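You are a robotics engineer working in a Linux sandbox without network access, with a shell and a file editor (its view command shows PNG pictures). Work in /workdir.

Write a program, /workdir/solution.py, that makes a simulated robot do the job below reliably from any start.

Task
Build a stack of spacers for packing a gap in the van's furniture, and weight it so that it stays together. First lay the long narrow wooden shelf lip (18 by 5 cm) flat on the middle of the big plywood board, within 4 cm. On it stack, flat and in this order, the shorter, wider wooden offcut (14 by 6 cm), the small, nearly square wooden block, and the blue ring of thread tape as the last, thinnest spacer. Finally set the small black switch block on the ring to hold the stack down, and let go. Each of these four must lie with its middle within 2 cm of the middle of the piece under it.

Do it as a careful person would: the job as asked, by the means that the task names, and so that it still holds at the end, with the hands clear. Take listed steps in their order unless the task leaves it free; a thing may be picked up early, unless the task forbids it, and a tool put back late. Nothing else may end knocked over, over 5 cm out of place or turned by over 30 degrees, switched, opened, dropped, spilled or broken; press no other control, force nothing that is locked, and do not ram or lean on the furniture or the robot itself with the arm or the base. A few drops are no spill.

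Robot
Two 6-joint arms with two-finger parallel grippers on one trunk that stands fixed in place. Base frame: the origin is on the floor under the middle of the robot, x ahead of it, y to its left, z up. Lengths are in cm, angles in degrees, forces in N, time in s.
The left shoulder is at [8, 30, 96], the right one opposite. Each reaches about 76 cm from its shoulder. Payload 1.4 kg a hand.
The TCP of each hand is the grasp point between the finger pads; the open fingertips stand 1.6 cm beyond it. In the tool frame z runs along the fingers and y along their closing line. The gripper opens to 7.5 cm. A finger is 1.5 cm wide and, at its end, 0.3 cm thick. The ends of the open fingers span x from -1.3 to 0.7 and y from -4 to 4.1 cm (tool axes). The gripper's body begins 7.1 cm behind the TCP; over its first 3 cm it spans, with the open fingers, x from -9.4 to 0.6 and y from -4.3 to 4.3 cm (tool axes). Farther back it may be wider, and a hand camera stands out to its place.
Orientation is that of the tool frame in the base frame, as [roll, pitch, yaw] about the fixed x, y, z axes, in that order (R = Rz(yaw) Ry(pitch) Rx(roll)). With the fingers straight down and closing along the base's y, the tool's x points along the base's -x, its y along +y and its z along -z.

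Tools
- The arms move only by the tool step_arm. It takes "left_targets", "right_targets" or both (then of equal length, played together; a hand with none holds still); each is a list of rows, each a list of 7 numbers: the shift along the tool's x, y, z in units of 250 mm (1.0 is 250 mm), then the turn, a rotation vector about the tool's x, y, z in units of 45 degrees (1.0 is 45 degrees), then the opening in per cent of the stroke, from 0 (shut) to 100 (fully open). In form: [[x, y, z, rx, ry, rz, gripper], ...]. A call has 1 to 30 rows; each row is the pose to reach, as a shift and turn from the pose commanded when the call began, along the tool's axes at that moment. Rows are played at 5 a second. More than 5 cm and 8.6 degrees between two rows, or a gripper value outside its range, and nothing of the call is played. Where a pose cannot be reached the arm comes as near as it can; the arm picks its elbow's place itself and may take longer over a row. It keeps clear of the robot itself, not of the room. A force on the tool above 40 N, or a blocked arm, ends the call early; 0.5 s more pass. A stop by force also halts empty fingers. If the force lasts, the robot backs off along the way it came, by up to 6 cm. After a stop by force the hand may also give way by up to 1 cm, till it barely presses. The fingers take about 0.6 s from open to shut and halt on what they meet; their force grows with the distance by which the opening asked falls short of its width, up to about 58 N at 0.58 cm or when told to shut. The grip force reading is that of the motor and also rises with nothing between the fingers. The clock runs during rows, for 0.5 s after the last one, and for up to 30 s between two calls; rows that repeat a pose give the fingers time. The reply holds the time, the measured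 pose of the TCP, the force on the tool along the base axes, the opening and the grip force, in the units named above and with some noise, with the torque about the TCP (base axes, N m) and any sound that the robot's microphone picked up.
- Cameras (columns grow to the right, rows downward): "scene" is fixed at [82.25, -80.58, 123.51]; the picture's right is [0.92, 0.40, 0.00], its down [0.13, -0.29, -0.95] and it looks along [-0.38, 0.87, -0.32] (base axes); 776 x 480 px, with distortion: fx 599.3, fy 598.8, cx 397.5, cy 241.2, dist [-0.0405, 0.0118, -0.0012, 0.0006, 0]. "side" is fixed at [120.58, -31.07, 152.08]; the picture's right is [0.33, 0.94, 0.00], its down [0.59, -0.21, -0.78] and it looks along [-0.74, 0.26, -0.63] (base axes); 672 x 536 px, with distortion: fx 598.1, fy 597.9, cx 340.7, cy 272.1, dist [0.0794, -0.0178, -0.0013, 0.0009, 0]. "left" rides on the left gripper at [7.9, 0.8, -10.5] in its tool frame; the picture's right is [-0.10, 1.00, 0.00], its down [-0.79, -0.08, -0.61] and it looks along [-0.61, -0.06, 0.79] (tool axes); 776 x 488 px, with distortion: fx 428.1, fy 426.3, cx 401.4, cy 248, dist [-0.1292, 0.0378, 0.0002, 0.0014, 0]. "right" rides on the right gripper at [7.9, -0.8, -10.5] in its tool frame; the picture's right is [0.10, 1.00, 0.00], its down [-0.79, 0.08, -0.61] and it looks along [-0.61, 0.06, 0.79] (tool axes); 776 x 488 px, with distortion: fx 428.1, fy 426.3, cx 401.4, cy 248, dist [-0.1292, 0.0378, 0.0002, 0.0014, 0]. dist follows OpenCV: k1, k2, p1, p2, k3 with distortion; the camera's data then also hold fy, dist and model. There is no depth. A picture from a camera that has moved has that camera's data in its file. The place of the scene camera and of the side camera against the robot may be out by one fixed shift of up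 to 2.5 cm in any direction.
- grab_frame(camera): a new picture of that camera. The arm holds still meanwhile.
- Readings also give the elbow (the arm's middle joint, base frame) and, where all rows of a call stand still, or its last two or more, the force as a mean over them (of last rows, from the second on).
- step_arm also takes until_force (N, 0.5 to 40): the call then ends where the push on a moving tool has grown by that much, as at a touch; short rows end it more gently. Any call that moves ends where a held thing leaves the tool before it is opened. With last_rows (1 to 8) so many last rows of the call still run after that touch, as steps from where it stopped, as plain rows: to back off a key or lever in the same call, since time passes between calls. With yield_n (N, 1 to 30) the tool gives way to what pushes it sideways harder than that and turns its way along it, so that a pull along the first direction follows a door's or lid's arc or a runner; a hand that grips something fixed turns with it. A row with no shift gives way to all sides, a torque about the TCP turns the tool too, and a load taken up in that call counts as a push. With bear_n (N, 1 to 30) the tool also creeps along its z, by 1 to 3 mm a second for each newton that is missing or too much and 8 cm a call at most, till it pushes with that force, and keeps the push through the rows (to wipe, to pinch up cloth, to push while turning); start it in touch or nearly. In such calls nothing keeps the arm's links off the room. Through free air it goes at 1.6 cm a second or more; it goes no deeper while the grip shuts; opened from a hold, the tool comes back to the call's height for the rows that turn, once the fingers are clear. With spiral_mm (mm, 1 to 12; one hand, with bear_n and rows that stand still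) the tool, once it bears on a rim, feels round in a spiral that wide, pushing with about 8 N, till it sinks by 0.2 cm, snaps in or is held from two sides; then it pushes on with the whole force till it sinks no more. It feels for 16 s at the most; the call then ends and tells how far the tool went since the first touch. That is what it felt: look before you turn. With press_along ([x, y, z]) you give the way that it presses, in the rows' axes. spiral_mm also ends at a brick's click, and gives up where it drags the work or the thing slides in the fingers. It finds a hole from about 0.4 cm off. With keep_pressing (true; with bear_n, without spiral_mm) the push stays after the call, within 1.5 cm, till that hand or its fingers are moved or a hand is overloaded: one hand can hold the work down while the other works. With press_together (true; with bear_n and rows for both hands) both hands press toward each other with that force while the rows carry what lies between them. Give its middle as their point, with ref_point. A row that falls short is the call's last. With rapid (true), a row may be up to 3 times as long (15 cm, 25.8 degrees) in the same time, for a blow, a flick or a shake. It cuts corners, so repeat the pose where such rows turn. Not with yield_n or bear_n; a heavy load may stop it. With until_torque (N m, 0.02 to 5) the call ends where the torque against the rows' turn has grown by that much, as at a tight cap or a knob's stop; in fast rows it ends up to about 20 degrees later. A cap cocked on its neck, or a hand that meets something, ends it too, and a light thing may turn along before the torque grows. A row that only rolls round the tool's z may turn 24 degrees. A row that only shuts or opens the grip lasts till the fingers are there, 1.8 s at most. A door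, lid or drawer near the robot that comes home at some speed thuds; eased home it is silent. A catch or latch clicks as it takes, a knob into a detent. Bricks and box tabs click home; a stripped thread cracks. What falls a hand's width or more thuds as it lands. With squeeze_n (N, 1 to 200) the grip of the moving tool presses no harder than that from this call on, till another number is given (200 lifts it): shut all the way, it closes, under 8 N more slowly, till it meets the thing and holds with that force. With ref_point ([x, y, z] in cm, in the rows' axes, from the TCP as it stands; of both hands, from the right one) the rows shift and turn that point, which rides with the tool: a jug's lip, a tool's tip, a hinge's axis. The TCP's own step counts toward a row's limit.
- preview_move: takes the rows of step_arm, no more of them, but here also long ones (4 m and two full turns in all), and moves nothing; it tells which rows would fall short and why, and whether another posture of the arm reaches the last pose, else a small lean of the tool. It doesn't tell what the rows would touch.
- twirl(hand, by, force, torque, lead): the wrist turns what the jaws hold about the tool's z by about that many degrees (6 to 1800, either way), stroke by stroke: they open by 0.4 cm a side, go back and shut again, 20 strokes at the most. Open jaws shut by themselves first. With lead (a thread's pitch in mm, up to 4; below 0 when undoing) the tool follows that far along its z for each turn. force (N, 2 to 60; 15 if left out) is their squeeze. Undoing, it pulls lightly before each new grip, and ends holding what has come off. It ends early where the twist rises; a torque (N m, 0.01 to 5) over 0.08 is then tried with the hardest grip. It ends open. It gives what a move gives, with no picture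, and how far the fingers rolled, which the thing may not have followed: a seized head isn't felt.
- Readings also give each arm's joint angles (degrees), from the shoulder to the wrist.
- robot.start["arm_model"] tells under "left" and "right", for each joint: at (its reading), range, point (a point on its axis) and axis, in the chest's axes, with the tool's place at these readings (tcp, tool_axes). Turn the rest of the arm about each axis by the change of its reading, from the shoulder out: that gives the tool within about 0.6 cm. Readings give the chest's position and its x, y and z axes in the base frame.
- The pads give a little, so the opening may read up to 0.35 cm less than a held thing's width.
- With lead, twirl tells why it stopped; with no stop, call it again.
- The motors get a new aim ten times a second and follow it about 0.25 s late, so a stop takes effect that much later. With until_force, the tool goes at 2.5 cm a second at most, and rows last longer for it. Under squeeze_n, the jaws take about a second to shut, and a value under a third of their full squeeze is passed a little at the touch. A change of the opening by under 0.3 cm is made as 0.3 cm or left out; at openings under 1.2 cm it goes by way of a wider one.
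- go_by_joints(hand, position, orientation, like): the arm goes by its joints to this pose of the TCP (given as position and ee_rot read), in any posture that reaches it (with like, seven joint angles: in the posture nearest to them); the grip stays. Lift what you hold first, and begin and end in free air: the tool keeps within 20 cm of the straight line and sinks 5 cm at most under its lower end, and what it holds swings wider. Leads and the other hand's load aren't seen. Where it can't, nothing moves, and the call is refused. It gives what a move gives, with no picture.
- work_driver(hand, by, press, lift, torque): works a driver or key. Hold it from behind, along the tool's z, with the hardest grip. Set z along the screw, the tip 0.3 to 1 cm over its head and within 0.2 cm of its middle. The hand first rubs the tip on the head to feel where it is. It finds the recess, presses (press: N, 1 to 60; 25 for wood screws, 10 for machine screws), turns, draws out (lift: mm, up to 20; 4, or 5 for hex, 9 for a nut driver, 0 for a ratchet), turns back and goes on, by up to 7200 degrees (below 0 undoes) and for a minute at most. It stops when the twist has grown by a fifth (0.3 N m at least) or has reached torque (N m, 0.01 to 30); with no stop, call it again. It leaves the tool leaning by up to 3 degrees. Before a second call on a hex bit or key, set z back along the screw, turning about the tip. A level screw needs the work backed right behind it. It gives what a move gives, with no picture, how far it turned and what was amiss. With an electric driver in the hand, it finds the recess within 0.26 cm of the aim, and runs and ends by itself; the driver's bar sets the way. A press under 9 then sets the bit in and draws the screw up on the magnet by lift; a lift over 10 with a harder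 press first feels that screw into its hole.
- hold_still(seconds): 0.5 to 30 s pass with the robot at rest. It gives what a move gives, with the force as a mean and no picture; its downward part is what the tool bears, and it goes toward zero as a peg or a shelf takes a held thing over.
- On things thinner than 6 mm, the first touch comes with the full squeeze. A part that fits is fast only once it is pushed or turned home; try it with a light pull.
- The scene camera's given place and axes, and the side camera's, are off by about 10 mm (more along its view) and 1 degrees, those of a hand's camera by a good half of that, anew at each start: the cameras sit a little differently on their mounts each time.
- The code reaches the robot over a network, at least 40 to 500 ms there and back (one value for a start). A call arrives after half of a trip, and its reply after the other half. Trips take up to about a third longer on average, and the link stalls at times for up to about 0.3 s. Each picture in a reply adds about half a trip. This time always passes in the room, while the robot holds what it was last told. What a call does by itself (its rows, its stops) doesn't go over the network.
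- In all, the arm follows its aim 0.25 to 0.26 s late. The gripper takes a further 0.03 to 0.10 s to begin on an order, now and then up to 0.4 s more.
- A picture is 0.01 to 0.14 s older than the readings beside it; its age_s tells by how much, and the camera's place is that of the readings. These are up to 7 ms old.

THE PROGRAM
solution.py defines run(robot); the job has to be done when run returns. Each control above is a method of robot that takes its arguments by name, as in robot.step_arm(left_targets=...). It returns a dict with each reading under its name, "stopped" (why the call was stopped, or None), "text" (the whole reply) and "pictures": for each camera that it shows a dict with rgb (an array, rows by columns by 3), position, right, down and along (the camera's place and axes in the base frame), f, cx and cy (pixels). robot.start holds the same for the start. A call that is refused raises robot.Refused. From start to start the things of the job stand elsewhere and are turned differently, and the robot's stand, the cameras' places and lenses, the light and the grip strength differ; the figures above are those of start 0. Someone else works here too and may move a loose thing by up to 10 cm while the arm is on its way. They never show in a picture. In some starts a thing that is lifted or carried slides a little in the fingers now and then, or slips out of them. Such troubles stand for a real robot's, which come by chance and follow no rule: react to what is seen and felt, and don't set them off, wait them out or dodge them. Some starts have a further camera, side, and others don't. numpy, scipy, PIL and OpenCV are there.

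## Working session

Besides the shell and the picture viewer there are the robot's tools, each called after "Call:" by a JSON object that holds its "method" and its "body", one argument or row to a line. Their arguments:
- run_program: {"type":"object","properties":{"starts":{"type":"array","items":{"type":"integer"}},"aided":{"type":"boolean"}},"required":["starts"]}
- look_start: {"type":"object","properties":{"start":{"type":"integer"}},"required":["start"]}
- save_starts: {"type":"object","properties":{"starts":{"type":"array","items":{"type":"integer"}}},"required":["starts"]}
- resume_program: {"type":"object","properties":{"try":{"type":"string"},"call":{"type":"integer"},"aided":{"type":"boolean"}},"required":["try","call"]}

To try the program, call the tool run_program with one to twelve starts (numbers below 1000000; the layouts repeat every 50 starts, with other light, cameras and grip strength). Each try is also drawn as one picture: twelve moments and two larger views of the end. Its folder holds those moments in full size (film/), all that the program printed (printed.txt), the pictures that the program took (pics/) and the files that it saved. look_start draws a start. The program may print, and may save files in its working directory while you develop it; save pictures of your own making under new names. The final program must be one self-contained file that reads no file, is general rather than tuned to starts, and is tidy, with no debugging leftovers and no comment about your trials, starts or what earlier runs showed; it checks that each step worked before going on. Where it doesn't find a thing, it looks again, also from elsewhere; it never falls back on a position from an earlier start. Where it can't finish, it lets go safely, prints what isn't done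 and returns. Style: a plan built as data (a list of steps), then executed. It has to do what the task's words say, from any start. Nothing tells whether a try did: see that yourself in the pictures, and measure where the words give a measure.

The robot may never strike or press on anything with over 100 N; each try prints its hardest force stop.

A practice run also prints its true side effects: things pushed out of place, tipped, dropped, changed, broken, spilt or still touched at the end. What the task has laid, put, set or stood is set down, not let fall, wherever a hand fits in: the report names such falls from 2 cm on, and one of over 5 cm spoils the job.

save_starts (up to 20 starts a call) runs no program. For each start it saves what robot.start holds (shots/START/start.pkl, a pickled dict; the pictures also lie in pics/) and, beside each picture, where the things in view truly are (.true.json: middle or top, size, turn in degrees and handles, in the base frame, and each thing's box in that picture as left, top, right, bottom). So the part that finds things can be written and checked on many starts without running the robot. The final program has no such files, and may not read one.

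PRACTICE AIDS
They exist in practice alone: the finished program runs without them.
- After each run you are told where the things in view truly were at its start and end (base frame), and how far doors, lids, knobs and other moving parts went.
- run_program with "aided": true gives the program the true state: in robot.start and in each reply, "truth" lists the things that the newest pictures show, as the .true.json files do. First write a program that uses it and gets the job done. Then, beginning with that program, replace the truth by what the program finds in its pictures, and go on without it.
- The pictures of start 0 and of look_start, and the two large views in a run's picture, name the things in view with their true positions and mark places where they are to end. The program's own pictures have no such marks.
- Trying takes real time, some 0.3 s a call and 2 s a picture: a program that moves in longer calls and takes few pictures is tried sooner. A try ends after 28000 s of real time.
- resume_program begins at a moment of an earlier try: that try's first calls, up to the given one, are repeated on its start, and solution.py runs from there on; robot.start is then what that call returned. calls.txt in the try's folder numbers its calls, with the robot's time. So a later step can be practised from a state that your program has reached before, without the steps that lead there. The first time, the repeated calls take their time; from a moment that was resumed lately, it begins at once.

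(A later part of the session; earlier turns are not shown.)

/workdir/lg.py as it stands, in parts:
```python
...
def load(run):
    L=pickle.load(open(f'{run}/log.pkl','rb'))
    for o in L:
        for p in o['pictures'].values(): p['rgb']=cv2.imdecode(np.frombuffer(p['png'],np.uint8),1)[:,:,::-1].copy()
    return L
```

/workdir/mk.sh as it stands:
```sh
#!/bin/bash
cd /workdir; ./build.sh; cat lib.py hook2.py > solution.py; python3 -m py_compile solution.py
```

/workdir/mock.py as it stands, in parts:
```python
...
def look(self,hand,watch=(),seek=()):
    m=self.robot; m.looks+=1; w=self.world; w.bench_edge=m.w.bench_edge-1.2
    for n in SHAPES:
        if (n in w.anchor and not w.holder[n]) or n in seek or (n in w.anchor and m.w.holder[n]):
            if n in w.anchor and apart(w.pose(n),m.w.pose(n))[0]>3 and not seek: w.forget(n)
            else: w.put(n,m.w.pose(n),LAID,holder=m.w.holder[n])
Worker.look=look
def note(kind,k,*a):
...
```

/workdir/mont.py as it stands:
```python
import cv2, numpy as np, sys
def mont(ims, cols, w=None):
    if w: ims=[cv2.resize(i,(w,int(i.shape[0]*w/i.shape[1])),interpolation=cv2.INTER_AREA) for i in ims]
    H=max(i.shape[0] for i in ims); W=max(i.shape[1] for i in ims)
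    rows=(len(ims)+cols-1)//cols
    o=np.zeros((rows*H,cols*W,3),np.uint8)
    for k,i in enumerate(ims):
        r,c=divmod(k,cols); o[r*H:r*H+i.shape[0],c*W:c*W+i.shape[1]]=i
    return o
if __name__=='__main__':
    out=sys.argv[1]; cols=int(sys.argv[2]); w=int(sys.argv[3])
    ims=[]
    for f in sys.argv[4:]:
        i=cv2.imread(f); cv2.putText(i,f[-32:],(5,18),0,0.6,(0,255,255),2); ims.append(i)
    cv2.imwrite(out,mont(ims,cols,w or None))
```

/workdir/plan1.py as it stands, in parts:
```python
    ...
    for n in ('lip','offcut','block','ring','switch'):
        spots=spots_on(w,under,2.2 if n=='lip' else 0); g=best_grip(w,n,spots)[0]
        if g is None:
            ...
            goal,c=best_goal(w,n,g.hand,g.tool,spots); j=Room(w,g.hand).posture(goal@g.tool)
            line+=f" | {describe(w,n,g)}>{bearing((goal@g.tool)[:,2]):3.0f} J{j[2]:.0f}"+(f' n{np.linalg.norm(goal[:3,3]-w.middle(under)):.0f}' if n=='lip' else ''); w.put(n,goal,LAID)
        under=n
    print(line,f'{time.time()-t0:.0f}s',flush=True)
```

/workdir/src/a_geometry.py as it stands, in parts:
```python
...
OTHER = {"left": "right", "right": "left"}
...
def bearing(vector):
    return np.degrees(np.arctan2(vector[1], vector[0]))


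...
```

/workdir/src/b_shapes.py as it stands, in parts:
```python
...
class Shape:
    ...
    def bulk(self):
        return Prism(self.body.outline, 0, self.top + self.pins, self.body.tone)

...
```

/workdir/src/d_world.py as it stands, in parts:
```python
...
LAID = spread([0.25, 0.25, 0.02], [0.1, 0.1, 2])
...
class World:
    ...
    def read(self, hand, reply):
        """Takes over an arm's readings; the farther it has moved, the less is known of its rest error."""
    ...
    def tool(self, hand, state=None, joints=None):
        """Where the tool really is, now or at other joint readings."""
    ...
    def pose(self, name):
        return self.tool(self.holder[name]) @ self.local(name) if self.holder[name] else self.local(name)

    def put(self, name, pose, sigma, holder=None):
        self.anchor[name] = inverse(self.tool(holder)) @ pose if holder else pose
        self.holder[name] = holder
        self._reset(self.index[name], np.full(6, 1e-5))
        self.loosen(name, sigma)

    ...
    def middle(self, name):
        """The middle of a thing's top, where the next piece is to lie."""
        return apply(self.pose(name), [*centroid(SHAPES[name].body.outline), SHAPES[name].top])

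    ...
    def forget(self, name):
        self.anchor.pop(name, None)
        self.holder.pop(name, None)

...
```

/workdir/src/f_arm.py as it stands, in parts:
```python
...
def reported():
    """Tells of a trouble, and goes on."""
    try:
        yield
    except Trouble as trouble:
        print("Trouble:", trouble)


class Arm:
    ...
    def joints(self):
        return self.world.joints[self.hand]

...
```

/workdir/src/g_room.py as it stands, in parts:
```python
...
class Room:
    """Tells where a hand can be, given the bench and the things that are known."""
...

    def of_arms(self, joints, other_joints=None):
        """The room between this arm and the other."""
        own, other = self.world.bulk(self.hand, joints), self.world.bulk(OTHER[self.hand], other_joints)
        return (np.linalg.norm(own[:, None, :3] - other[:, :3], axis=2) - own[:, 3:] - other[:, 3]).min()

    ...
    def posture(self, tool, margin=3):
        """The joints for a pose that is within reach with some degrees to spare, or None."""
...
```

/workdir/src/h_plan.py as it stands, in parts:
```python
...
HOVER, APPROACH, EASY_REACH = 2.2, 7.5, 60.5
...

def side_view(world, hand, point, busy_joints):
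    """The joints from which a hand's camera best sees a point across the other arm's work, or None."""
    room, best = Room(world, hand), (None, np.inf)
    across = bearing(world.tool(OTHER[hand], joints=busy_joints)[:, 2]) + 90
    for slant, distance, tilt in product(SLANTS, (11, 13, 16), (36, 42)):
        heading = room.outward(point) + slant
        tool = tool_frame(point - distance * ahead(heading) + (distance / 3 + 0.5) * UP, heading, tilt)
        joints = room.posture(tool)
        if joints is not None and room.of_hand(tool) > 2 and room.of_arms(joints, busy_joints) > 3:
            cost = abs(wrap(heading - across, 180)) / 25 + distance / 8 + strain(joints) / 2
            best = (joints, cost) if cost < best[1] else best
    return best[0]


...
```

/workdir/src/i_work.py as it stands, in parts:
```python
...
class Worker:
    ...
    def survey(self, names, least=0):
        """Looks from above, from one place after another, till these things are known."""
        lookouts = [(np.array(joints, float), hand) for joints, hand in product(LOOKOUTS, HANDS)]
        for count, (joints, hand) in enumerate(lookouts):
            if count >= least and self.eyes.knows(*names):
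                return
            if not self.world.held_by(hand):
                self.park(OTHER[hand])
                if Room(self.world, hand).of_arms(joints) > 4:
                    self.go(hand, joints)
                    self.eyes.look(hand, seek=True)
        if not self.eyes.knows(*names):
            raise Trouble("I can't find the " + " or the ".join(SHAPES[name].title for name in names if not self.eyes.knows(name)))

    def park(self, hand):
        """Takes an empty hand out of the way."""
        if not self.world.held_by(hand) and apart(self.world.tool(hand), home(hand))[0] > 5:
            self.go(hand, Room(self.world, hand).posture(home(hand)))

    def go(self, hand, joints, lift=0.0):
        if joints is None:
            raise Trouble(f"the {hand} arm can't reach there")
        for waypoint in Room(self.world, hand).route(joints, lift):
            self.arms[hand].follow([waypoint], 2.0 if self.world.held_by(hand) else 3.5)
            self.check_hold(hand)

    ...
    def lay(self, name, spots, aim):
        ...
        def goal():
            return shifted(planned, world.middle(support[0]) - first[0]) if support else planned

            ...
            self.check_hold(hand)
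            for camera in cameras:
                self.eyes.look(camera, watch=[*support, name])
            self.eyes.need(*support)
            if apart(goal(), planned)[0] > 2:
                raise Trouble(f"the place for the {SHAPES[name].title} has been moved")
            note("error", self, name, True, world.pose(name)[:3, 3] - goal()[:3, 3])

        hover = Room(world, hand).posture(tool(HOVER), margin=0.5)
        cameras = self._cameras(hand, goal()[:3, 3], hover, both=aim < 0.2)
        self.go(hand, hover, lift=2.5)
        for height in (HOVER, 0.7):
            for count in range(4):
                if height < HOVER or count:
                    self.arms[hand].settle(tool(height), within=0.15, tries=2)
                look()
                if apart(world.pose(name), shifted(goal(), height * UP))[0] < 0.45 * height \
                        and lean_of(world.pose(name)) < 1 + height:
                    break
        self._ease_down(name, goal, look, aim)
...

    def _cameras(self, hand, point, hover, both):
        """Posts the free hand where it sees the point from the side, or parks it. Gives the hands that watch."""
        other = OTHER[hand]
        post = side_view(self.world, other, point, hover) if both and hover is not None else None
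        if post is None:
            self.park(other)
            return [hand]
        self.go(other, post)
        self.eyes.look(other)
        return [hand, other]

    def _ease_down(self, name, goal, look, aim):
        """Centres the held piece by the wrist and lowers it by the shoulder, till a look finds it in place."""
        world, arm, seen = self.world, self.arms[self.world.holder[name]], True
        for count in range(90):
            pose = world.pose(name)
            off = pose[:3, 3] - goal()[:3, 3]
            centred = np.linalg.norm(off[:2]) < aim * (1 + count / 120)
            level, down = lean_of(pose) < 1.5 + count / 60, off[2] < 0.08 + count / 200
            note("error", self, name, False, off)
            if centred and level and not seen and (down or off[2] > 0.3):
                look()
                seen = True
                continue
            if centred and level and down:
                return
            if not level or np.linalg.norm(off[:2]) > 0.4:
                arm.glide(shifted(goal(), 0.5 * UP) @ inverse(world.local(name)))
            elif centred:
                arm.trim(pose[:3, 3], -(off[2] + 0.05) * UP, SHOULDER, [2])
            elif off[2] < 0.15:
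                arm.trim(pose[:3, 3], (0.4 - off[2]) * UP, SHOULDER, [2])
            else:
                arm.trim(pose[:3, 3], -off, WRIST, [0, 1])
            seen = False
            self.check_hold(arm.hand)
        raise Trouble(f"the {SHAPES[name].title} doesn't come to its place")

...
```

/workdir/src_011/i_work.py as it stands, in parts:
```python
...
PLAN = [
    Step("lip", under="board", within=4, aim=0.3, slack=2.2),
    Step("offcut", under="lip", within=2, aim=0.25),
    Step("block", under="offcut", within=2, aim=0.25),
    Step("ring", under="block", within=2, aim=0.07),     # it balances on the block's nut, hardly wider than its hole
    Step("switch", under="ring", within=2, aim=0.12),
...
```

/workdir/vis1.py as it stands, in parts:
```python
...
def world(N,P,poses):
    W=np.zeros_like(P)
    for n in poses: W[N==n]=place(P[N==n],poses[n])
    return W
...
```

```bash
cd /workdir && python3 - <<'E'
def sub(f,a,b,n=1):
    s=open(f).read(); assert s.count(a)>=1,(f,a); open(f,'w').write(s.replace(a,b))
sub('mock.py','or n in seek or','or seek or'); sub('mock.py','Worker.look=look','Eyes.look=look')
sub('mock.py','and not seek: w.forget(n)','and not seek: self.doubted.add(n)')
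sub('mock.py',"else: w.put(n,m.w.pose(n),LAID,holder=m.w.holder[n])","else: w.put(n,m.w.pose(n),LAID,holder=m.w.holder[n]); self.doubted.discard(n)")
sub('plan1.py',"2.2 if n=='lip' else 0","next(p.slack for p in PLAN if p.piece==n)")
sub('plan1.py',"""+(f' n{np.linalg.norm(goal[:3,3]-w.middle(under)):.0f}' if n=='lip' else '');""","""+(f' n{np.linalg.norm(goal[:3,3]-w.middle(under)):.0f}' if n=='lip' else '')
            if n in('ring','switch'):
                v=side_view(w,OTHER[g.hand],goal[:3,3],j); line+=' W'+(f'{bearing(w.tool(OTHER[g.hand],joints=v)[:,2]):.0f}' if v is not None else 'NONE')
           """)
E
./mk.sh; export OMP_NUM_THREADS=1; (python3 plan1.py 0 6 7 8 10 12 20 26 29 35 36 1 2 15 > /tmp/p1.txt &  python3 mock.py 0 2 7 3 ; wait); cat /tmp/p1.txt
```

```text
0 lip:l36/46 offcut:r-0/49 block:r-0/49 ring:r28/52 switch:r0/55Trouble: the left arm has no free way
Trouble: the left arm has no free way
Trouble: the left arm has no free way
Trouble: the left arm has no free way
Not done: the switch block on the tape ring
   calls 93 rows 652 looks 49 worst (np.float64(-0.15), 20) 16s
2 lip:l17/43 offcut:r-0/43 block:r90/43 ring:r39/46 switch:l-0/52   calls 95 rows 719 looks 54 worst (np.float64(-0.17), 21) 10s
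7 lip:l33/52 offcut:r-0/46 block:r0/55 ring:r33/55 switch:r-0/58Trouble: the left arm has no free way
Trouble: the left arm has no free way
Trouble: the left arm has no free way
Trouble: the left arm has no free way
Trouble: the right arm has no free way
Not done: the switch block on the tape ring
   calls 98 rows 735 looks 47 worst (np.float64(-0.16), 29) 20s
3 lip:l45/43 offcut:r-0/46 block:r90/46 ring:r36/52 switch:l0/55   calls 93 rows 714 looks 54 worst (np.float64(-0.15), 21) 12s
 0 x0 53,-5 | l hd  36 t46 s7>-32 J54 n2 | r hd  -0 t49 s2> 46 J56 | r hd  -0 t49 s1> 23 J54 | r hd  28 t52 s1> 23 J55 W-56 | r hd   0 t55 s1> 23 J57 W-44 7s
 6 x0 53, 5 PULL l [65.86 32.92]>[62.   34.22] t42 | lip NONE | r hd  -0 t49 s6> 42 J58 | l hd  -0 t52 s1>-25 J56 | l hd -28 t55 s1>-25 J56 W54 | l hd   0 t55 s1>-25 J50 W54 10s
 7 x0 53, 0 PULL l [65.86 24.33]>[60.05 26.09] t42 | lip NONE | r hd  -0 t46 s4> 38 J53 | r hd   0 t55 s1> 27 J59 | r hd  33 t55 s1> 27 J52 W-53 | r hd  -0 t58 s1> 27 J54 W-53 9s
 8 x0 53,-5 | r hd  47 t49 s7> 34 J83 n2 | r hd  -0 t49 s2> 46 J56 | r hd  -0 t49 s1> 23 J54 | r hd  28 t52 s1> 23 J55 W-56 | r hd   0 t55 s1> 23 J57 W-44 7s
10 x0 53, 5 | l hd -41 t39 s7>-49 J49 n2 | r hd  -0 t49 s6> 42 J58 | l hd  -0 t52 s1>-25 J56 | l hd -28 t55 s1>-25 J56 W54 | l hd   0 t55 s1>-25 J50 W54 7s
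12 x0 53, 5 | l hd -53 t39 s7>-49 J49 n2 | r hd  -0 t49 s6> 42 J58 | l hd  -0 t52 s1>-25 J56 | l hd -28 t55 s1>-25 J56 W54 | l hd   0 t55 s1>-25 J50 W54 7s
20 x0 53, 0 PULL l [65.36 36.59]>[61.37 35.76] t42 | lip NONE | r hd  -0 t49 s2> 38 J52 | r hd   0 t55 s1> 27 J59 | r hd  33 t55 s1> 27 J52 W-53 | r hd  -0 t58 s1> 27 J54 W-53 10s
26 x0 53, 5 PULL l [63.64 39.36]>[60.24 37.1 ] t42 | lip NONE | r hd  -0 t49 s6> 42 J58 | l hd  -0 t52 s1>-25 J56 | l hd -28 t55 s1>-25 J56 W54 | l hd   0 t55 s1>-25 J50 W54 11s
29 x0 53,-5 | l hd -18 t46 s7>-32 J54 n2 | r hd  -0 t49 s2> 46 J56 | r hd  -0 t49 s1> 23 J54 | r hd  28 t52 s1> 23 J55 W-56 | r hd   0 t55 s1> 23 J57 W-44 5s
35 x0 53,-5 | l hd -35 t46 s7>-32 J54 n2 | r hd  -0 t49 s2> 46 J56 | r hd  -0 t49 s1> 23 J54 | r hd  28 t52 s1> 23 J55 W-56 | r hd   0 t55 s1> 23 J57 W-44 6s
36 x0 53, 5 | l hd  -2 t52 s1>-25 J58 n2 | r hd  -0 t49 s6> 42 J58 | l hd  -0 t52 s1>-25 J56 | l hd -28 t55 s1>-25 J56 W54 | l hd   0 t55 s1>-25 J50 W54 7s
 1 x0 48, 0 | l hd  38 t43 s7>-66 J53 n2 | r hd  -0 t46 s1> 40 J55 | r hd  90 t46 s1> 28 J52 | r hd  36 t52 s1> 28 J61 W-55 | l hd   0 t55 s1>-31 J55 W52 6s
 2 x0 43, 0 | l hd  17 t43 s0>-56 J53 n0 | r hd  -0 t43 s0> 30 J64 | r hd  90 t43 s0> 30 J59 | r hd  39 t46 s1> 30 J59 W-56 | l hd  -0 t52 s1>-32 J61 W54 4s
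15 x0 43, 0 PULL l [54.68 42.5 ]>[50.84 41.13] t36 | lip NONE | r hd  -0 t43 s0> 43 J70 | r hd  90 t39 s0> 43 J56 | r hd  39 t43 s0> 31 J60 W-57 | l hd  -0 t46 s1>-33 J54 W55 4s
```

```bash
cd /workdir && cat > ed.py <<'E'
def sub(f,a,b,n=1):
    f=f if '/' in f else '/workdir/src/'+f
    s=open(f).read(); assert s.count(a)>=1,(f,a); assert n==0 or s.count(a)==n,(f,a,s.count(a)); open(f,'w').write(s.replace(a,b))
E
python3 - <<'E'
from ed import sub
sub('i_work.py','''        hover = Room(world, hand).posture(tool(HOVER), margin=0.5)
        cameras = self._cameras(hand, goal()[:3, 3], hover, both=aim < 0.2)
        self.go(hand, hover, lift=2.5)
''','''        self.park(OTHER[hand])
        self.go(hand, Room(world, hand).posture(tool(HOVER), margin=0.5), lift=2.5)
        cameras = [hand]
        if aim < 0.2:      # one camera alone judges depth too poorly for that
            with reported():
                self.go(OTHER[hand], side_view(world, OTHER[hand], planned[:3, 3]))
                cameras.append(OTHER[hand])
''')
s=open('src/i_work.py').read(); i,j=s.index('    def _cameras('),s.index('    def _ease_down('); open('src/i_work.py','w').write(s[:i]+s[j:])
sub('h_plan.py','def side_view(world, hand, point, busy_joints):','def side_view(world, hand, point):')
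sub('h_plan.py','world.tool(OTHER[hand], joints=busy_joints)','world.tool(OTHER[hand])')
sub('h_plan.py','room.of_arms(joints, busy_joints)','room.of_arms(joints)')
sub('g_room.py','def of_arms(self, joints, other_joints=None):','def of_arms(self, joints):')
sub('g_room.py','self.world.bulk(OTHER[self.hand], other_joints)','self.world.bulk(OTHER[self.hand])')
sub('./plan1.py',"v=side_view(w,OTHER[g.hand],goal[:3,3],j);","j0=w.joints[g.hand]; w.joints[g.hand]=j; v=side_view(w,OTHER[g.hand],goal[:3,3]); w.joints[g.hand]=j0;")
E
./mk.sh; export OMP_NUM_THREADS=1; (python3 mock.py 0 6 7 15 > /tmp/p1.txt &  python3 mock.py 2 10 20 ; wait); cat /tmp/p1.txt
```

```text
2 lip:l17/43 offcut:r-0/43 block:r90/43 ring:r39/46 switch:l-0/52   calls 94 rows 713 looks 52 worst (np.float64(-0.17), 21) 9s
10 lip:l-41/39 offcut:r-0/49 block:l-0/52 ring:l-28/55 switch:l0/55   calls 90 rows 700 looks 52 worst (np.float64(-0.16), 20) 13s
20 lip:l-56/43 offcut:r-0/49 block:r0/55 ring:r33/55 switch:r-0/58   calls 100 rows 760 looks 54 worst (np.float64(-0.16), 30) 16s
0 lip:l36/46 offcut:r-0/49 block:r-0/49 ring:r28/52 switch:r0/55   calls 90 rows 676 looks 52 worst (np.float64(-0.15), 20) 11s
6 lip:l49/39 offcut:r-0/49 block:l-0/52 ring:l-28/55 switch:l0/55   calls 100 rows 810 looks 54 worst (np.float64(-0.16), 30) 17s
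7 lip:l33/52 offcut:r-0/46 block:r0/55 ring:r33/55 switch:r-0/58   calls 98 rows 753 looks 54 worst (np.float64(-0.16), 29) 15s
15 lip:l-48/43 offcut:r-0/43 block:r90/43 ring:r39/46 switch:l-0/52   calls 103 rows 786 looks 54 worst (np.float64(-0.17), 30) 11s
```

Call:
{"method": "run_program", "body": {
  "starts": [0,2,7],
  "aided": true
}}

```text
start 0: the program ran to its end; ended at 357 s after 239 calls; force stops 0; side effects: none; picture: runs/012_start0/film.png
truly, at the start (base frame, cm): shelf lip middle [55.1, 29.1, 90.9], turned -144.0 degrees; plywood offcut middle [65.7, -6.8, 90.9], turned 42.0 degrees; bamboo offcut middle [60.7, -37.7, 90.9], turned 180.0 degrees; mounting block middle [53.0, -17.0, 90.9], turned 90.0 degrees; thread tape middle [53.0, -5.0, 90.8], turned 90.0 degrees; switch block middle [53.0, 7.0, 91.5], turned 90.0 degrees; first pronged nut middle [53.0, -17.0, 92.5], slid to 0.0 (shut 0.0, open 0.8); relays drawer middle [68.5, -14.3, 74.8], slid to 0.0 (shut 0.0, open 36.8); strip fuse middle [77.0, 32.0, 90.6], turned -93.0 degrees; wire connector middle [77.0, -17.0, 90.8], turned -60.0 degrees; wire connector middle [80.0, -21.0, 90.8], turned -100.0 degrees; strip fuse middle [81.0, 32.0, 90.6], turned -93.0 degrees; main bench second door middle [51.9, 34.2, 48.4], turned to 0.0 degrees (shut 0.0, open 105.0); test probe middle [81.5, 19.5, 90.5], turned 180.0 degrees
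truly, at the end (base frame, cm): shelf lip middle [64.5, -6.4, 92.7], turned 149.0 degrees; plywood offcut middle [65.7, -6.8, 90.9], turned 42.0 degrees; bamboo offcut middle [63.9, -6.2, 94.6], turned -145.0 degrees; mounting block middle [63.5, -6.2, 96.5], turned 112.0 degrees; thread tape middle [63.6, -6.2, 99.2], turned 84.0 degrees; switch block middle [63.8, -6.1, 101.5], turned 113.0 degrees; first pronged nut middle [63.5, -6.2, 98.1], slid to 0.0 (shut 0.0, open 0.8); strip fuse middle [77.0, 32.0, 90.6], turned -93.0 degrees
truly, parts that move: first pronged nut slides from 0 (shut) to 8 (open) mm: 0 at the start, 0 to 0 on the way, 0 at the end; relays drawer slides from 0 (shut) to 368 (open) mm: 0 at the start, 0 to 0 on the way, 0 at the end; main bench second door turns from 0 (shut) to 105 (open) degrees: 0 at the start, 0 to 0 on the way, 0 at the end

start 2: the program ran to its end; ended at 689 s after 416 calls; force stops 0; side effects: none; picture: runs/012_start2/film.png
truly, at the start (base frame, cm): shelf lip middle [44.2, 35.7, 90.9], turned -163.0 degrees; plywood offcut middle [55.7, -1.8, 90.9], turned 42.0 degrees; bamboo offcut middle [45.5, -32.0, 90.9], turned 180.0 degrees; mounting block middle [43.0, -12.0, 90.9], turned 90.0 degrees; thread tape middle [43.0, 0.0, 90.8], turned 90.0 degrees; switch block middle [43.0, 12.0, 91.5], turned 90.0 degrees; first pronged nut middle [43.0, -12.0, 92.5], slid to 0.0 (shut 0.0, open 0.8); battery lead middle [66.5, 65.1, 90.9], turned -90.0 degrees; strip fuse middle [67.0, 37.0, 90.6], turned -93.0 degrees; relays drawer middle [58.5, -9.3, 74.8], slid to 0.0 (shut 0.0, open 36.8); battery lead middle [70.5, 65.1, 90.9], turned -90.0 degrees; wire connector middle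 [67.0, -12.0, 90.8], turned -60.0 degrees; strip fuse middle [71.0, 37.0, 90.6], turned -93.0 degrees; pliers drawer middle [58.8, -57.8, 76.5], slid to 0.0 (shut 0.0, open 36.8); wire connector middle [70.0, -16.0, 90.8], turned -100.0 degrees; battery lead middle [74.5, 65.1, 90.9], turned -90.0 degrees
truly, at the end (base frame, cm): shelf lip middle [56.6, -1.6, 92.7], turned 124.0 degrees; plywood offcut middle [55.7, -1.8, 90.9], turned 42.0 degrees; bamboo offcut middle [56.8, -1.5, 94.6], turned -151.0 degrees; mounting block middle [57.0, -1.3, 96.5], turned 30.0 degrees; thread tape middle [57.1, -1.2, 99.2], turned 134.0 degrees; switch block middle [57.1, -1.3, 101.5], turned 58.0 degrees; strip fuse middle [67.0, 37.0, 90.6], turned -93.0 degrees; strip fuse middle [71.0, 37.0, 90.6], turned -93.0 degrees; test probe middle [71.5, 24.5, 90.5], turned 180.0 degrees; cable lug middle [75.0, 34.9, 90.7], turned -75.0 degrees; first pronged nut middle [57.0, -1.3, 98.1], slid to 0.0 (shut 0.0, open 0.8); wire connector middle [67.0, -12.0, 90.8], turned -60.0 degrees; wire connector middle [70.0, -16.0, 90.8], turned -100.0 degrees; puck light middle [68.0, -60.0, 90.8], turned -90.0 degrees; pliers drawer middle [58.8, -57.8, 76.5], slid to 0.0 (shut 0.0, open 36.8); test probe middle [71.5, 17.5, 90.5], turned -180.0 degrees
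truly, parts that move: first pronged nut slides from 0 (shut) to 8 (open) mm: 0 at the start, 0 to 0 on the way, 0 at the end; relays drawer slides from 0 (shut) to 368 (open) mm: 0 at the start, 0 to 0 on the way, 0 at the end; pliers drawer slides from 0 (shut) to 368 (open) mm: 0 at the start, 0 to 0 on the way, 0 at the end
[21] Trouble: the shelf lip is no longer where it was

start 7: the program ran to its end; ended at 565 s after 351 calls; force stops 0; side effects: rocker box was dropped, not set down; picture: runs/012_start7/film.png
truly, at the start (base frame, cm): shelf lip middle [64.3, 31.8, 90.9], turned 76.0 degrees; plywood offcut middle [65.7, -1.8, 90.9], turned 42.0 degrees; bamboo offcut middle [62.7, -28.6, 90.9], turned 180.0 degrees; mounting block middle [53.0, -12.0, 90.9], turned 90.0 degrees; thread tape middle [53.0, 0.0, 90.8], turned 90.0 degrees; switch block middle [53.0, 12.0, 91.5], turned 90.0 degrees; first pronged nut middle [53.0, -12.0, 92.5], slid to 0.0 (shut 0.0, open 0.8); strip fuse middle [77.0, 37.0, 90.6], turned -93.0 degrees; relays drawer middle [68.5, -9.3, 74.8], slid to 0.0 (shut 0.0, open 36.8); wire connector middle [77.0, -12.0, 90.8], turned -60.0 degrees; pliers drawer middle [68.8, -57.8, 76.5], slid to 0.0 (shut 0.0, open 36.8); strip fuse middle [81.0, 37.0, 90.6], turned -93.0 degrees; insulating tape middle [77.0, 9.0, 90.9], turned -90.0 degrees; wire connector middle [80.0, -16.0, 90.8], turned -100.0 degrees; main bench second door middle [51.9, 39.2, 48.4], turned to 0.0 degrees (shut 0.0, open 105.0); test probe middle [81.5, 24.5, 90.5], turned 180.0 degrees
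truly, at the end (base frame, cm): shelf lip middle [64.3, -1.6, 92.7], turned -64.0 degrees; plywood offcut middle [65.7, -1.8, 90.9], turned 42.0 degrees; bamboo offcut middle [63.8, -1.5, 94.6], turned -142.0 degrees; mounting block middle [63.6, -1.1, 96.5], turned 117.0 degrees; thread tape middle [63.9, -0.9, 99.1], turned 108.0 degrees; switch block middle [72.1, 6.4, 91.5], turned 100.0 degrees; strip fuse middle [77.0, 37.0, 90.6], turned -93.0 degrees; first pronged nut middle [63.6, -1.1, 98.1], slid to 0.0 (shut 0.0, open 0.8)
truly, parts that move: first pronged nut slides from 0 (shut) to 8 (open) mm: 0 at the start, 0 to 0 on the way, 0 at the end; relays drawer slides from 0 (shut) to 368 (open) mm: 0 at the start, 0 to 0 on the way, 0 at the end; pliers drawer slides from 0 (shut) to 368 (open) mm: 0 at the start, 0 to 0 on the way, 0 at the end; main bench second door turns from 0 (shut) to 105 (open) degrees: 0 at the start, 0 to 0 on the way, 0 at the end
[20] Trouble: the left arm can't reach there
[339] Trouble: the right arm can't reach there
[348] Trouble: the switch block is no longer where it was
[348] Trouble: the left arm has no free way
[348] Trouble: the left arm has no free way
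[348] Trouble: the left arm has no free way
[348] Trouble: the left arm has no free way
[351] Not done: the tape ring on the small block
[351] Not done: the switch block on the tape ring
```

```bash
cd /workdir; sed -n '/GRIP ring/,$p' runs/012_start7/notes.txt | awk '!/felt/ || NR%1==0' | cut -c1-150 | grep -v "look" | head -150
```

```text
189 339s GRIP ring right at [52.82  0.19 89.99] yaw -0 hd 33 tilt 58 short 0.8 edge 46.2
199 358s gripped ring 5.31 of 5.41
209 372s   seen ring [ 0.02 -0.02  2.21] lean 0.1  true [63.8 -1. ] 100.6 tilt 0
213 375s   seen ring [0.11 0.11 0.53] lean 0.2  true [63.8 -0.9] 99.0 tilt 0
213 375s   felt ring [0.11 0.11 0.53] lean 0.2 
214 378s   felt ring [0.07 0.1  0.58] lean 0.3 
215 379s   felt ring [0.01 0.06 0.55] lean 0.6 
216 380s   felt ring [-0.    0.07  0.55] lean 0.6 
217 381s   felt ring [-0.    0.07  0.54] lean 0.6 
218 382s   felt ring [-0.02 -0.08  0.49] lean 1.3 
219 382s   felt ring [0.04 0.08 0.39] lean 1.0 
220 384s   felt ring [-0.11 -0.03  0.07] lean 1.5 
221 385s   felt ring [-0.19 -0.04  0.2 ] lean 1.7 
222 386s   felt ring [-0.04 -0.1   0.55] lean 0.2 
223 387s   felt ring [ 0.01 -0.04  0.72] lean 0.4 
225 387s   seen ring [-0.03 -0.01  0.68] lean 0.4  true [63.7 -1. ] 99.1 tilt 0
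225 387s   felt ring [-0.03 -0.01  0.68] lean 0.4 
226 390s   felt ring [ 0.12  0.07 -0.06] lean 0.2 
227 392s   felt ring [0.08 0.04 0.18] lean 0.4 
228 393s   felt ring [0.05 0.05 0.26] lean 0.4 
229 394s   felt ring [0.05 0.02 0.21] lean 0.3 
230 395s   felt ring [-0.01  0.01 -0.06] lean 0.5 
232 395s   seen ring [-0.01  0.05  0.01] lean 0.4  true [63.7 -1. ] 98.4 tilt 0
232 395s   felt ring [-0.01  0.05  0.01] lean 0.4 
232 395s RELEASE ring right
237 400s GRIP ring left at [63.62 -0.65 98.34] yaw -7 hd -60 tilt 64 short 0.9 edge 46.2
253 424s gripped ring 5.31 of 5.41
263 437s   seen ring [-0.1   0.23  1.96] lean 1.0  true [63.6 -0.9] 100.2 tilt 3
267 440s   seen ring [-0.07  0.15  0.58] lean 0.1  true [63.6 -0.9] 98.8 tilt 2
267 440s   felt ring [-0.07  0.15  0.58] lean 0.1 
268 443s   felt ring [-0.02 -0.09  0.68] lean 0.5 
269 444s   felt ring [-0.    0.    0.78] lean 0.4 
271 444s   seen ring [0.03 0.04 0.76] lean 0.5  true [63.7 -1. ] 99.0 tilt 1
271 444s   felt ring [0.03 0.04 0.76] lean 0.5 
272 447s   felt ring [0.09 0.   0.3 ] lean 0.2 
273 448s   felt ring [-0.02 -0.12  0.06] lean 0.3 
274 449s   felt ring [-0.07 -0.08  0.36] lean 0.2 
275 450s   felt ring [-0.03 -0.08  0.42] lean 0.1 
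276 452s   felt ring [-0.01 -0.04  0.42] lean 0.2 
278 452s   seen ring [ 0.02 -0.01  0.36] lean 0.2  true [63.7 -1.1] 98.6 tilt 2
278 452s   felt ring [ 0.02 -0.01  0.36] lean 0.2 
279 454s   felt ring [ 0.03 -0.01  0.  ] lean 0.2 
281 454s   seen ring [ 0.04 -0.03  0.09] lean 0.2  true [63.7 -1.1] 98.3 tilt 2
281 454s   felt ring [ 0.04 -0.03  0.09] lean 0.2 
281 454s RELEASE ring left
286 462s GRIP switch right at [52.88 12.25 90.  ] yaw 90 hd 0 tilt 61 short 0.9 edge 46.2
298 484s gripped switch 5.45 of 5.46
308 499s   seen switch [0.02 0.07 1.88] lean 0.1  true [63.8 -0.9] 101.8 tilt 0
311 502s   seen switch [-0.02  0.04  0.53] lean 0.4  true [63.7 -0.9] 100.4 tilt 1
311 502s   felt switch [-0.02  0.04  0.53] lean 0.4 
312 504s   felt switch [ 0.07 -0.01 -0.08] lean 0.1 
314 504s   seen switch [0.11 0.04 0.1 ] lean 0.2  true [63.9 -1. ] 99.9 tilt 1
314 504s   felt switch [0.11 0.04 0.1 ] lean 0.2 
315 507s   felt switch [ 0.09 -0.04  0.26] lean 0.2 
316 508s   felt switch [0.21 0.02 0.09] lean 0.0 
317 510s   felt switch [ 0.18 -0.05  0.41] lean 0.1 
318 511s   felt switch [-0.11 -0.06  0.18] lean 0.5 
319 512s   felt switch [0.15 0.06 0.81] lean 0.6 
320 513s   felt switch [-0.14 -0.1   0.47] lean 0.5 
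321 514s   felt switch [-0.04 -0.02  0.43] lean 0.1 
323 514s   seen switch [-0.08 -0.    0.35] lean 0.1  true [63.7 -1. ] 100.2 tilt 1
323 514s   felt switch [-0.08 -0.    0.35] lean 0.1 
324 517s   felt switch [-0.01  0.02  0.25] lean 0.2 
325 518s   felt switch [ 0.03  0.07 -0.  ] lean 0.3 
327 518s   seen switch [-0.02  0.09  0.06] lean 0.4  true [63.8 -0.9] 99.9 tilt 1
327 518s   felt switch [-0.02  0.09  0.06] lean 0.4 
327 518s RELEASE switch right
332 524s GRIP switch right at [ 63.48  -0.34 100.42] yaw 118 hd 31 tilt 58 short 0.8 edge 46.2
339 535s PRINT Trouble: the right arm can't reach there
340 537s GRIP switch left at [ 63.33  -0.07 100.34] yaw 118 hd -64 tilt 67 short 0.9 edge 46.2
348 552s PRINT Trouble: the switch block is no longer where it was
348 552s PRINT Trouble: the left arm has no free way
348 552s PRINT Trouble: the left arm has no free way
348 552s PRINT Trouble: the left arm has no free way
348 552s PRINT Trouble: the left arm has no free way
351 565s PRINT Not done: the tape ring on the small block
351 565s PRINT Not done: the switch block on the tape ring
351 565s END board [65.57 -1.65 89.96] lean 0.1
351 565s END offcut [63.67 -1.3  93.66] lean 0.0
351 565s END ring [63.59 -0.88 98.33] lean 18.8
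351 565s END switch [ 63.72  -0.05 100.19] lean 3.5
351 565s END block [63.46 -0.95 95.57] lean 0.0
351 565s END lip [64.13 -1.45 91.77] lean 0.1
```

View /workdir/runs/012_start0/film.png

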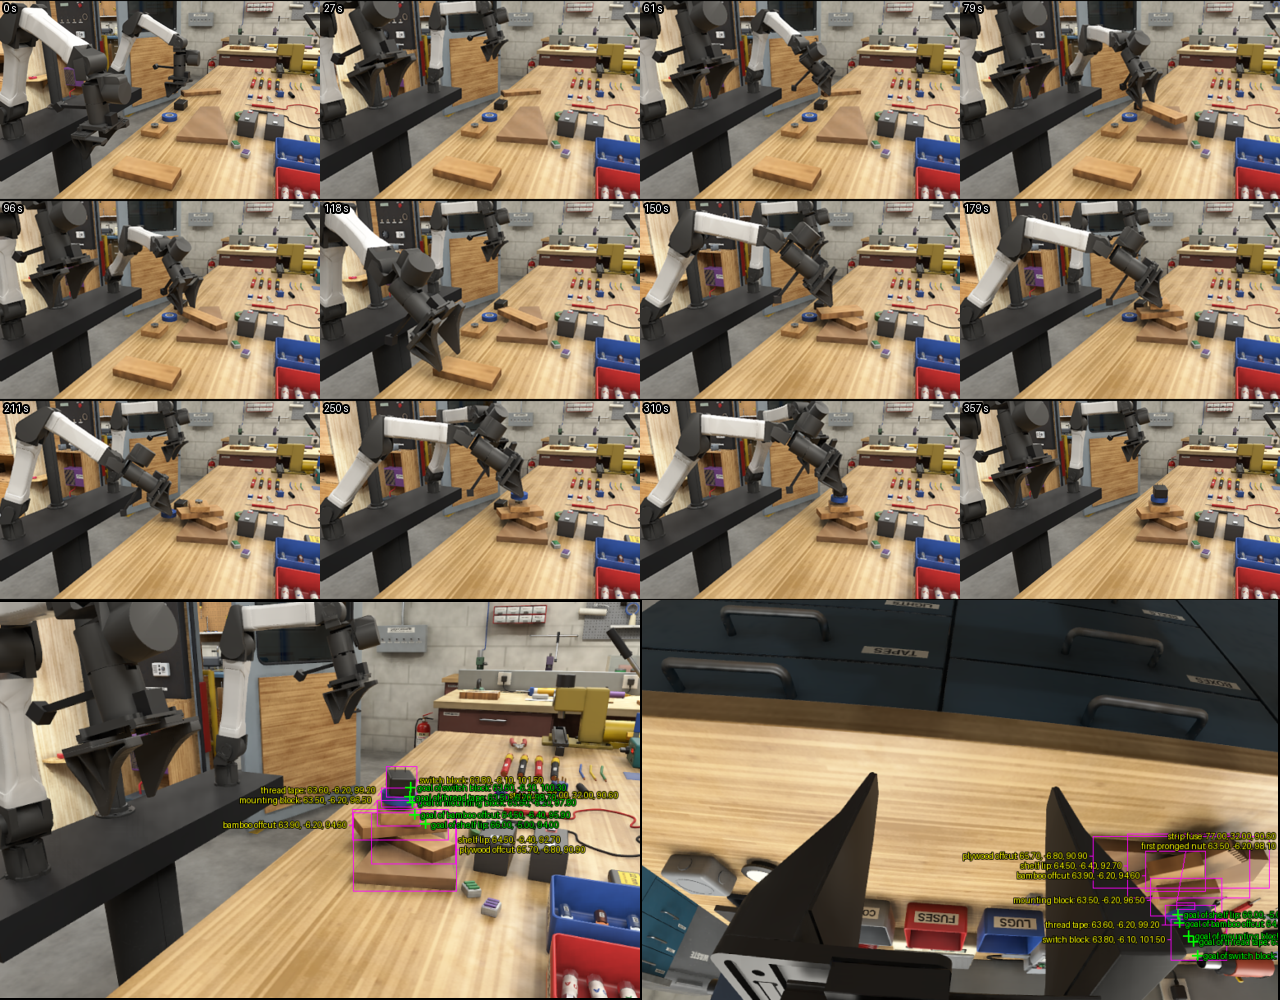

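```bash
cd /workdir && ls -l --time-style=full-iso runs/012_start*/notes.txt | awk '{print $7,$9}'; sed -n '/^23[12] .*look/,/^237 .*GRIP/p;/^32[67] .*look/,/^332 .*GRIP/p' runs/012_start7/notes.txt | grep look | cut -c1-200; python3 - <<'E'
import cv2,numpy as np
ims=[cv2.imread(f'runs/012_start7/looks/{n:03d}.jpg')[:300,150:650] for n in (231,232,236,237,326,327,331,332,285)]
from mont import mont
cv2.imwrite('v/a.png',mont(ims,3))
E
```

```text
18:56:38.133587556 runs/012_start0/notes.txt
19:06:09.235997046 runs/012_start2/notes.txt
19:02:04.855172432 runs/012_start7/notes.txt
231 395s look r  boa0.99/14 off0.94/8 rin1.00/14 blo0.90/49 lip0.89/29 | rin=14/14 blo=44/49 N45/49 
232 395s look l  boa0.98/18 off0.92/29 rin0.94/7 blo0.95/18 lip1.00/23 | blo=17/18 rin=7/7 
236 400s look r  boa1.00/15 off0.93/6 rin0.58/23 blo0.95/34 lip0.82/21 | rin=13/23 N13/22 T12/22 blo=32/34 
237 400s look l  boa0.95/19 off0.91/29 rin0.98/16 blo0.94/18 lip1.00/23 | rin=9/16 N10/16 T16/16 blo=17/18 
326 518s look r  boa0.99/9 rin0.95/21 swi0.88/17 blo0.87/33 lip0.67/6 | swi=15/17 S15/17 rin=20/21 
327 518s look l  boa0.91/19 off0.92/26 rin0.94/10 swi0.92/7 blo0.97/16 lip1.00/19 | rin=9/10 swi=7/7 
331 524s look r  boa1.00/7 rin0.85/15 swi0.70/18 blo0.86/26 lip0.66/4 | swi=8/21 N8/21 T13/21 rin=10/20 N11/18 T13/15 
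332 524s look l  boa0.95/19 off0.92/26 rin0.96/12 swi0.80/11 blo0.94/17 lip1.00/19 | swi=7/11 N8/12 T9/11 rin=11/12 
```

View /workdir/v/a.png

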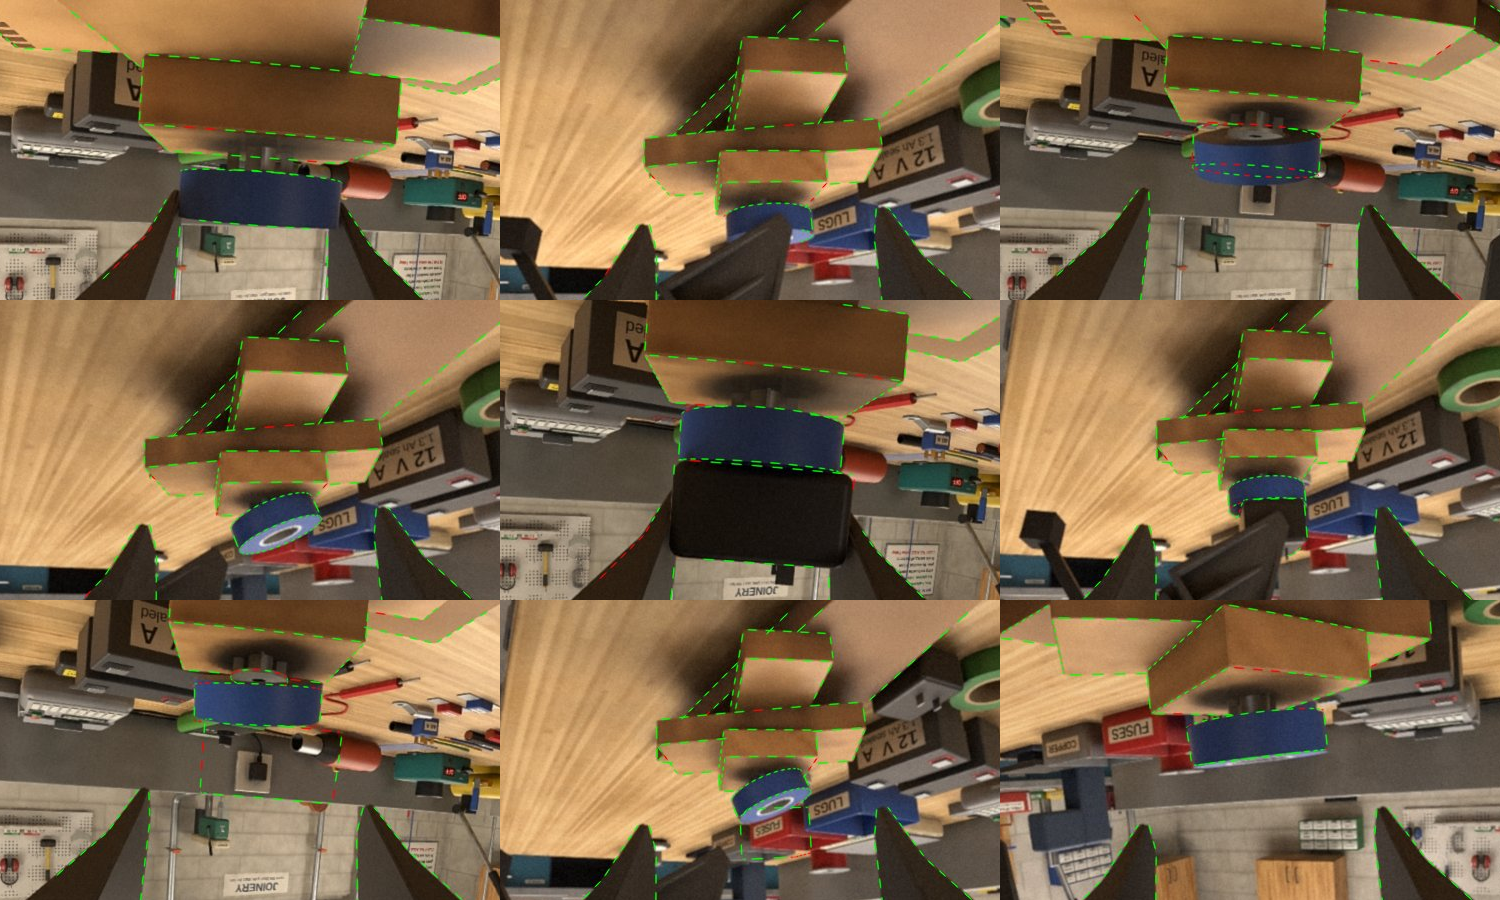

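```bash
cd /workdir && ls runs/012_start0 runs/012_start0/film; cat exp7.py | head -60; python3 - <<'E'
import cv2,numpy as np,pickle,glob
from mont import mont
f=sorted(glob.glob('runs/012_start0/film/*'))
im=cv2.imread('runs/012_start0/film.png'); a=cv2.resize(im[750:860,380:640],None,fx=3,fy=3,interpolation=cv2.INTER_CUBIC)
L=pickle.load(open('runs/011_start0/log.pkl','rb')); p=cv2.imdecode(np.frombuffer(L[34]['pictures']['left']['png'],np.uint8),1)
b=cv2.resize(p[120:230,80:340],None,fx=3,fy=3,interpolation=cv2.INTER_CUBIC)
L=pickle.load(open('runs/012_start7/log.pkl','rb'))
def g(i): return cv2.imdecode(np.frombuffer(next(iter(L[i]['pictures'].values()))['png'],np.uint8),1)
def z(i,y,x): return cv2.resize((255*(g(i)[y:y+110,x:x+260]/255.)**.6).astype(np.uint8),None,fx=3,fy=3,interpolation=cv2.INTER_CUBIC)
cv2.imwrite('v/a.png',mont([a,b,z(236,90,280),z(331,35,280),z(208,95,280),z(209,150,290)],2))
E
```

```text
runs/012_start0:
calls.txt
film
film.png
log.pkl
looks
notes.txt
pics
printed.txt
solution.py

runs/012_start0/film:
00_0s.png
01_27s.png
02_61s.png
03_79s.png
04_96s.png
05_118s.png
06_150s.png
07_179s.png
08_211s.png
09_250s.png
10_310s.png
11_357s.png

def run(robot):
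    robot=Spy(robot); w=World(robot.start); A={h:Arm(robot,w,h) for h in HANDS}
    for h,a in A.items():
        sg=SIDE[h]; a.glide(shifted(w.tool(h),[0,0,8]),3); a.follow([a.reach(tool_frame([30,36*sg,106],12*sg,30))],4); a.home=a.joints.copy()
    for h,a in A.items():
        sg=SIDE[h]
        for q in ([5,-5,67,83,106,-112],[55,7,58,84,130,-112],[22,21,39,83,63,107],[-16,-5,78,70,55,97]):
            a.follow([np.array(q,float)],4); robot.grab_frame(camera=h)
        a.follow([a.home],4)
    robot.dump()
```

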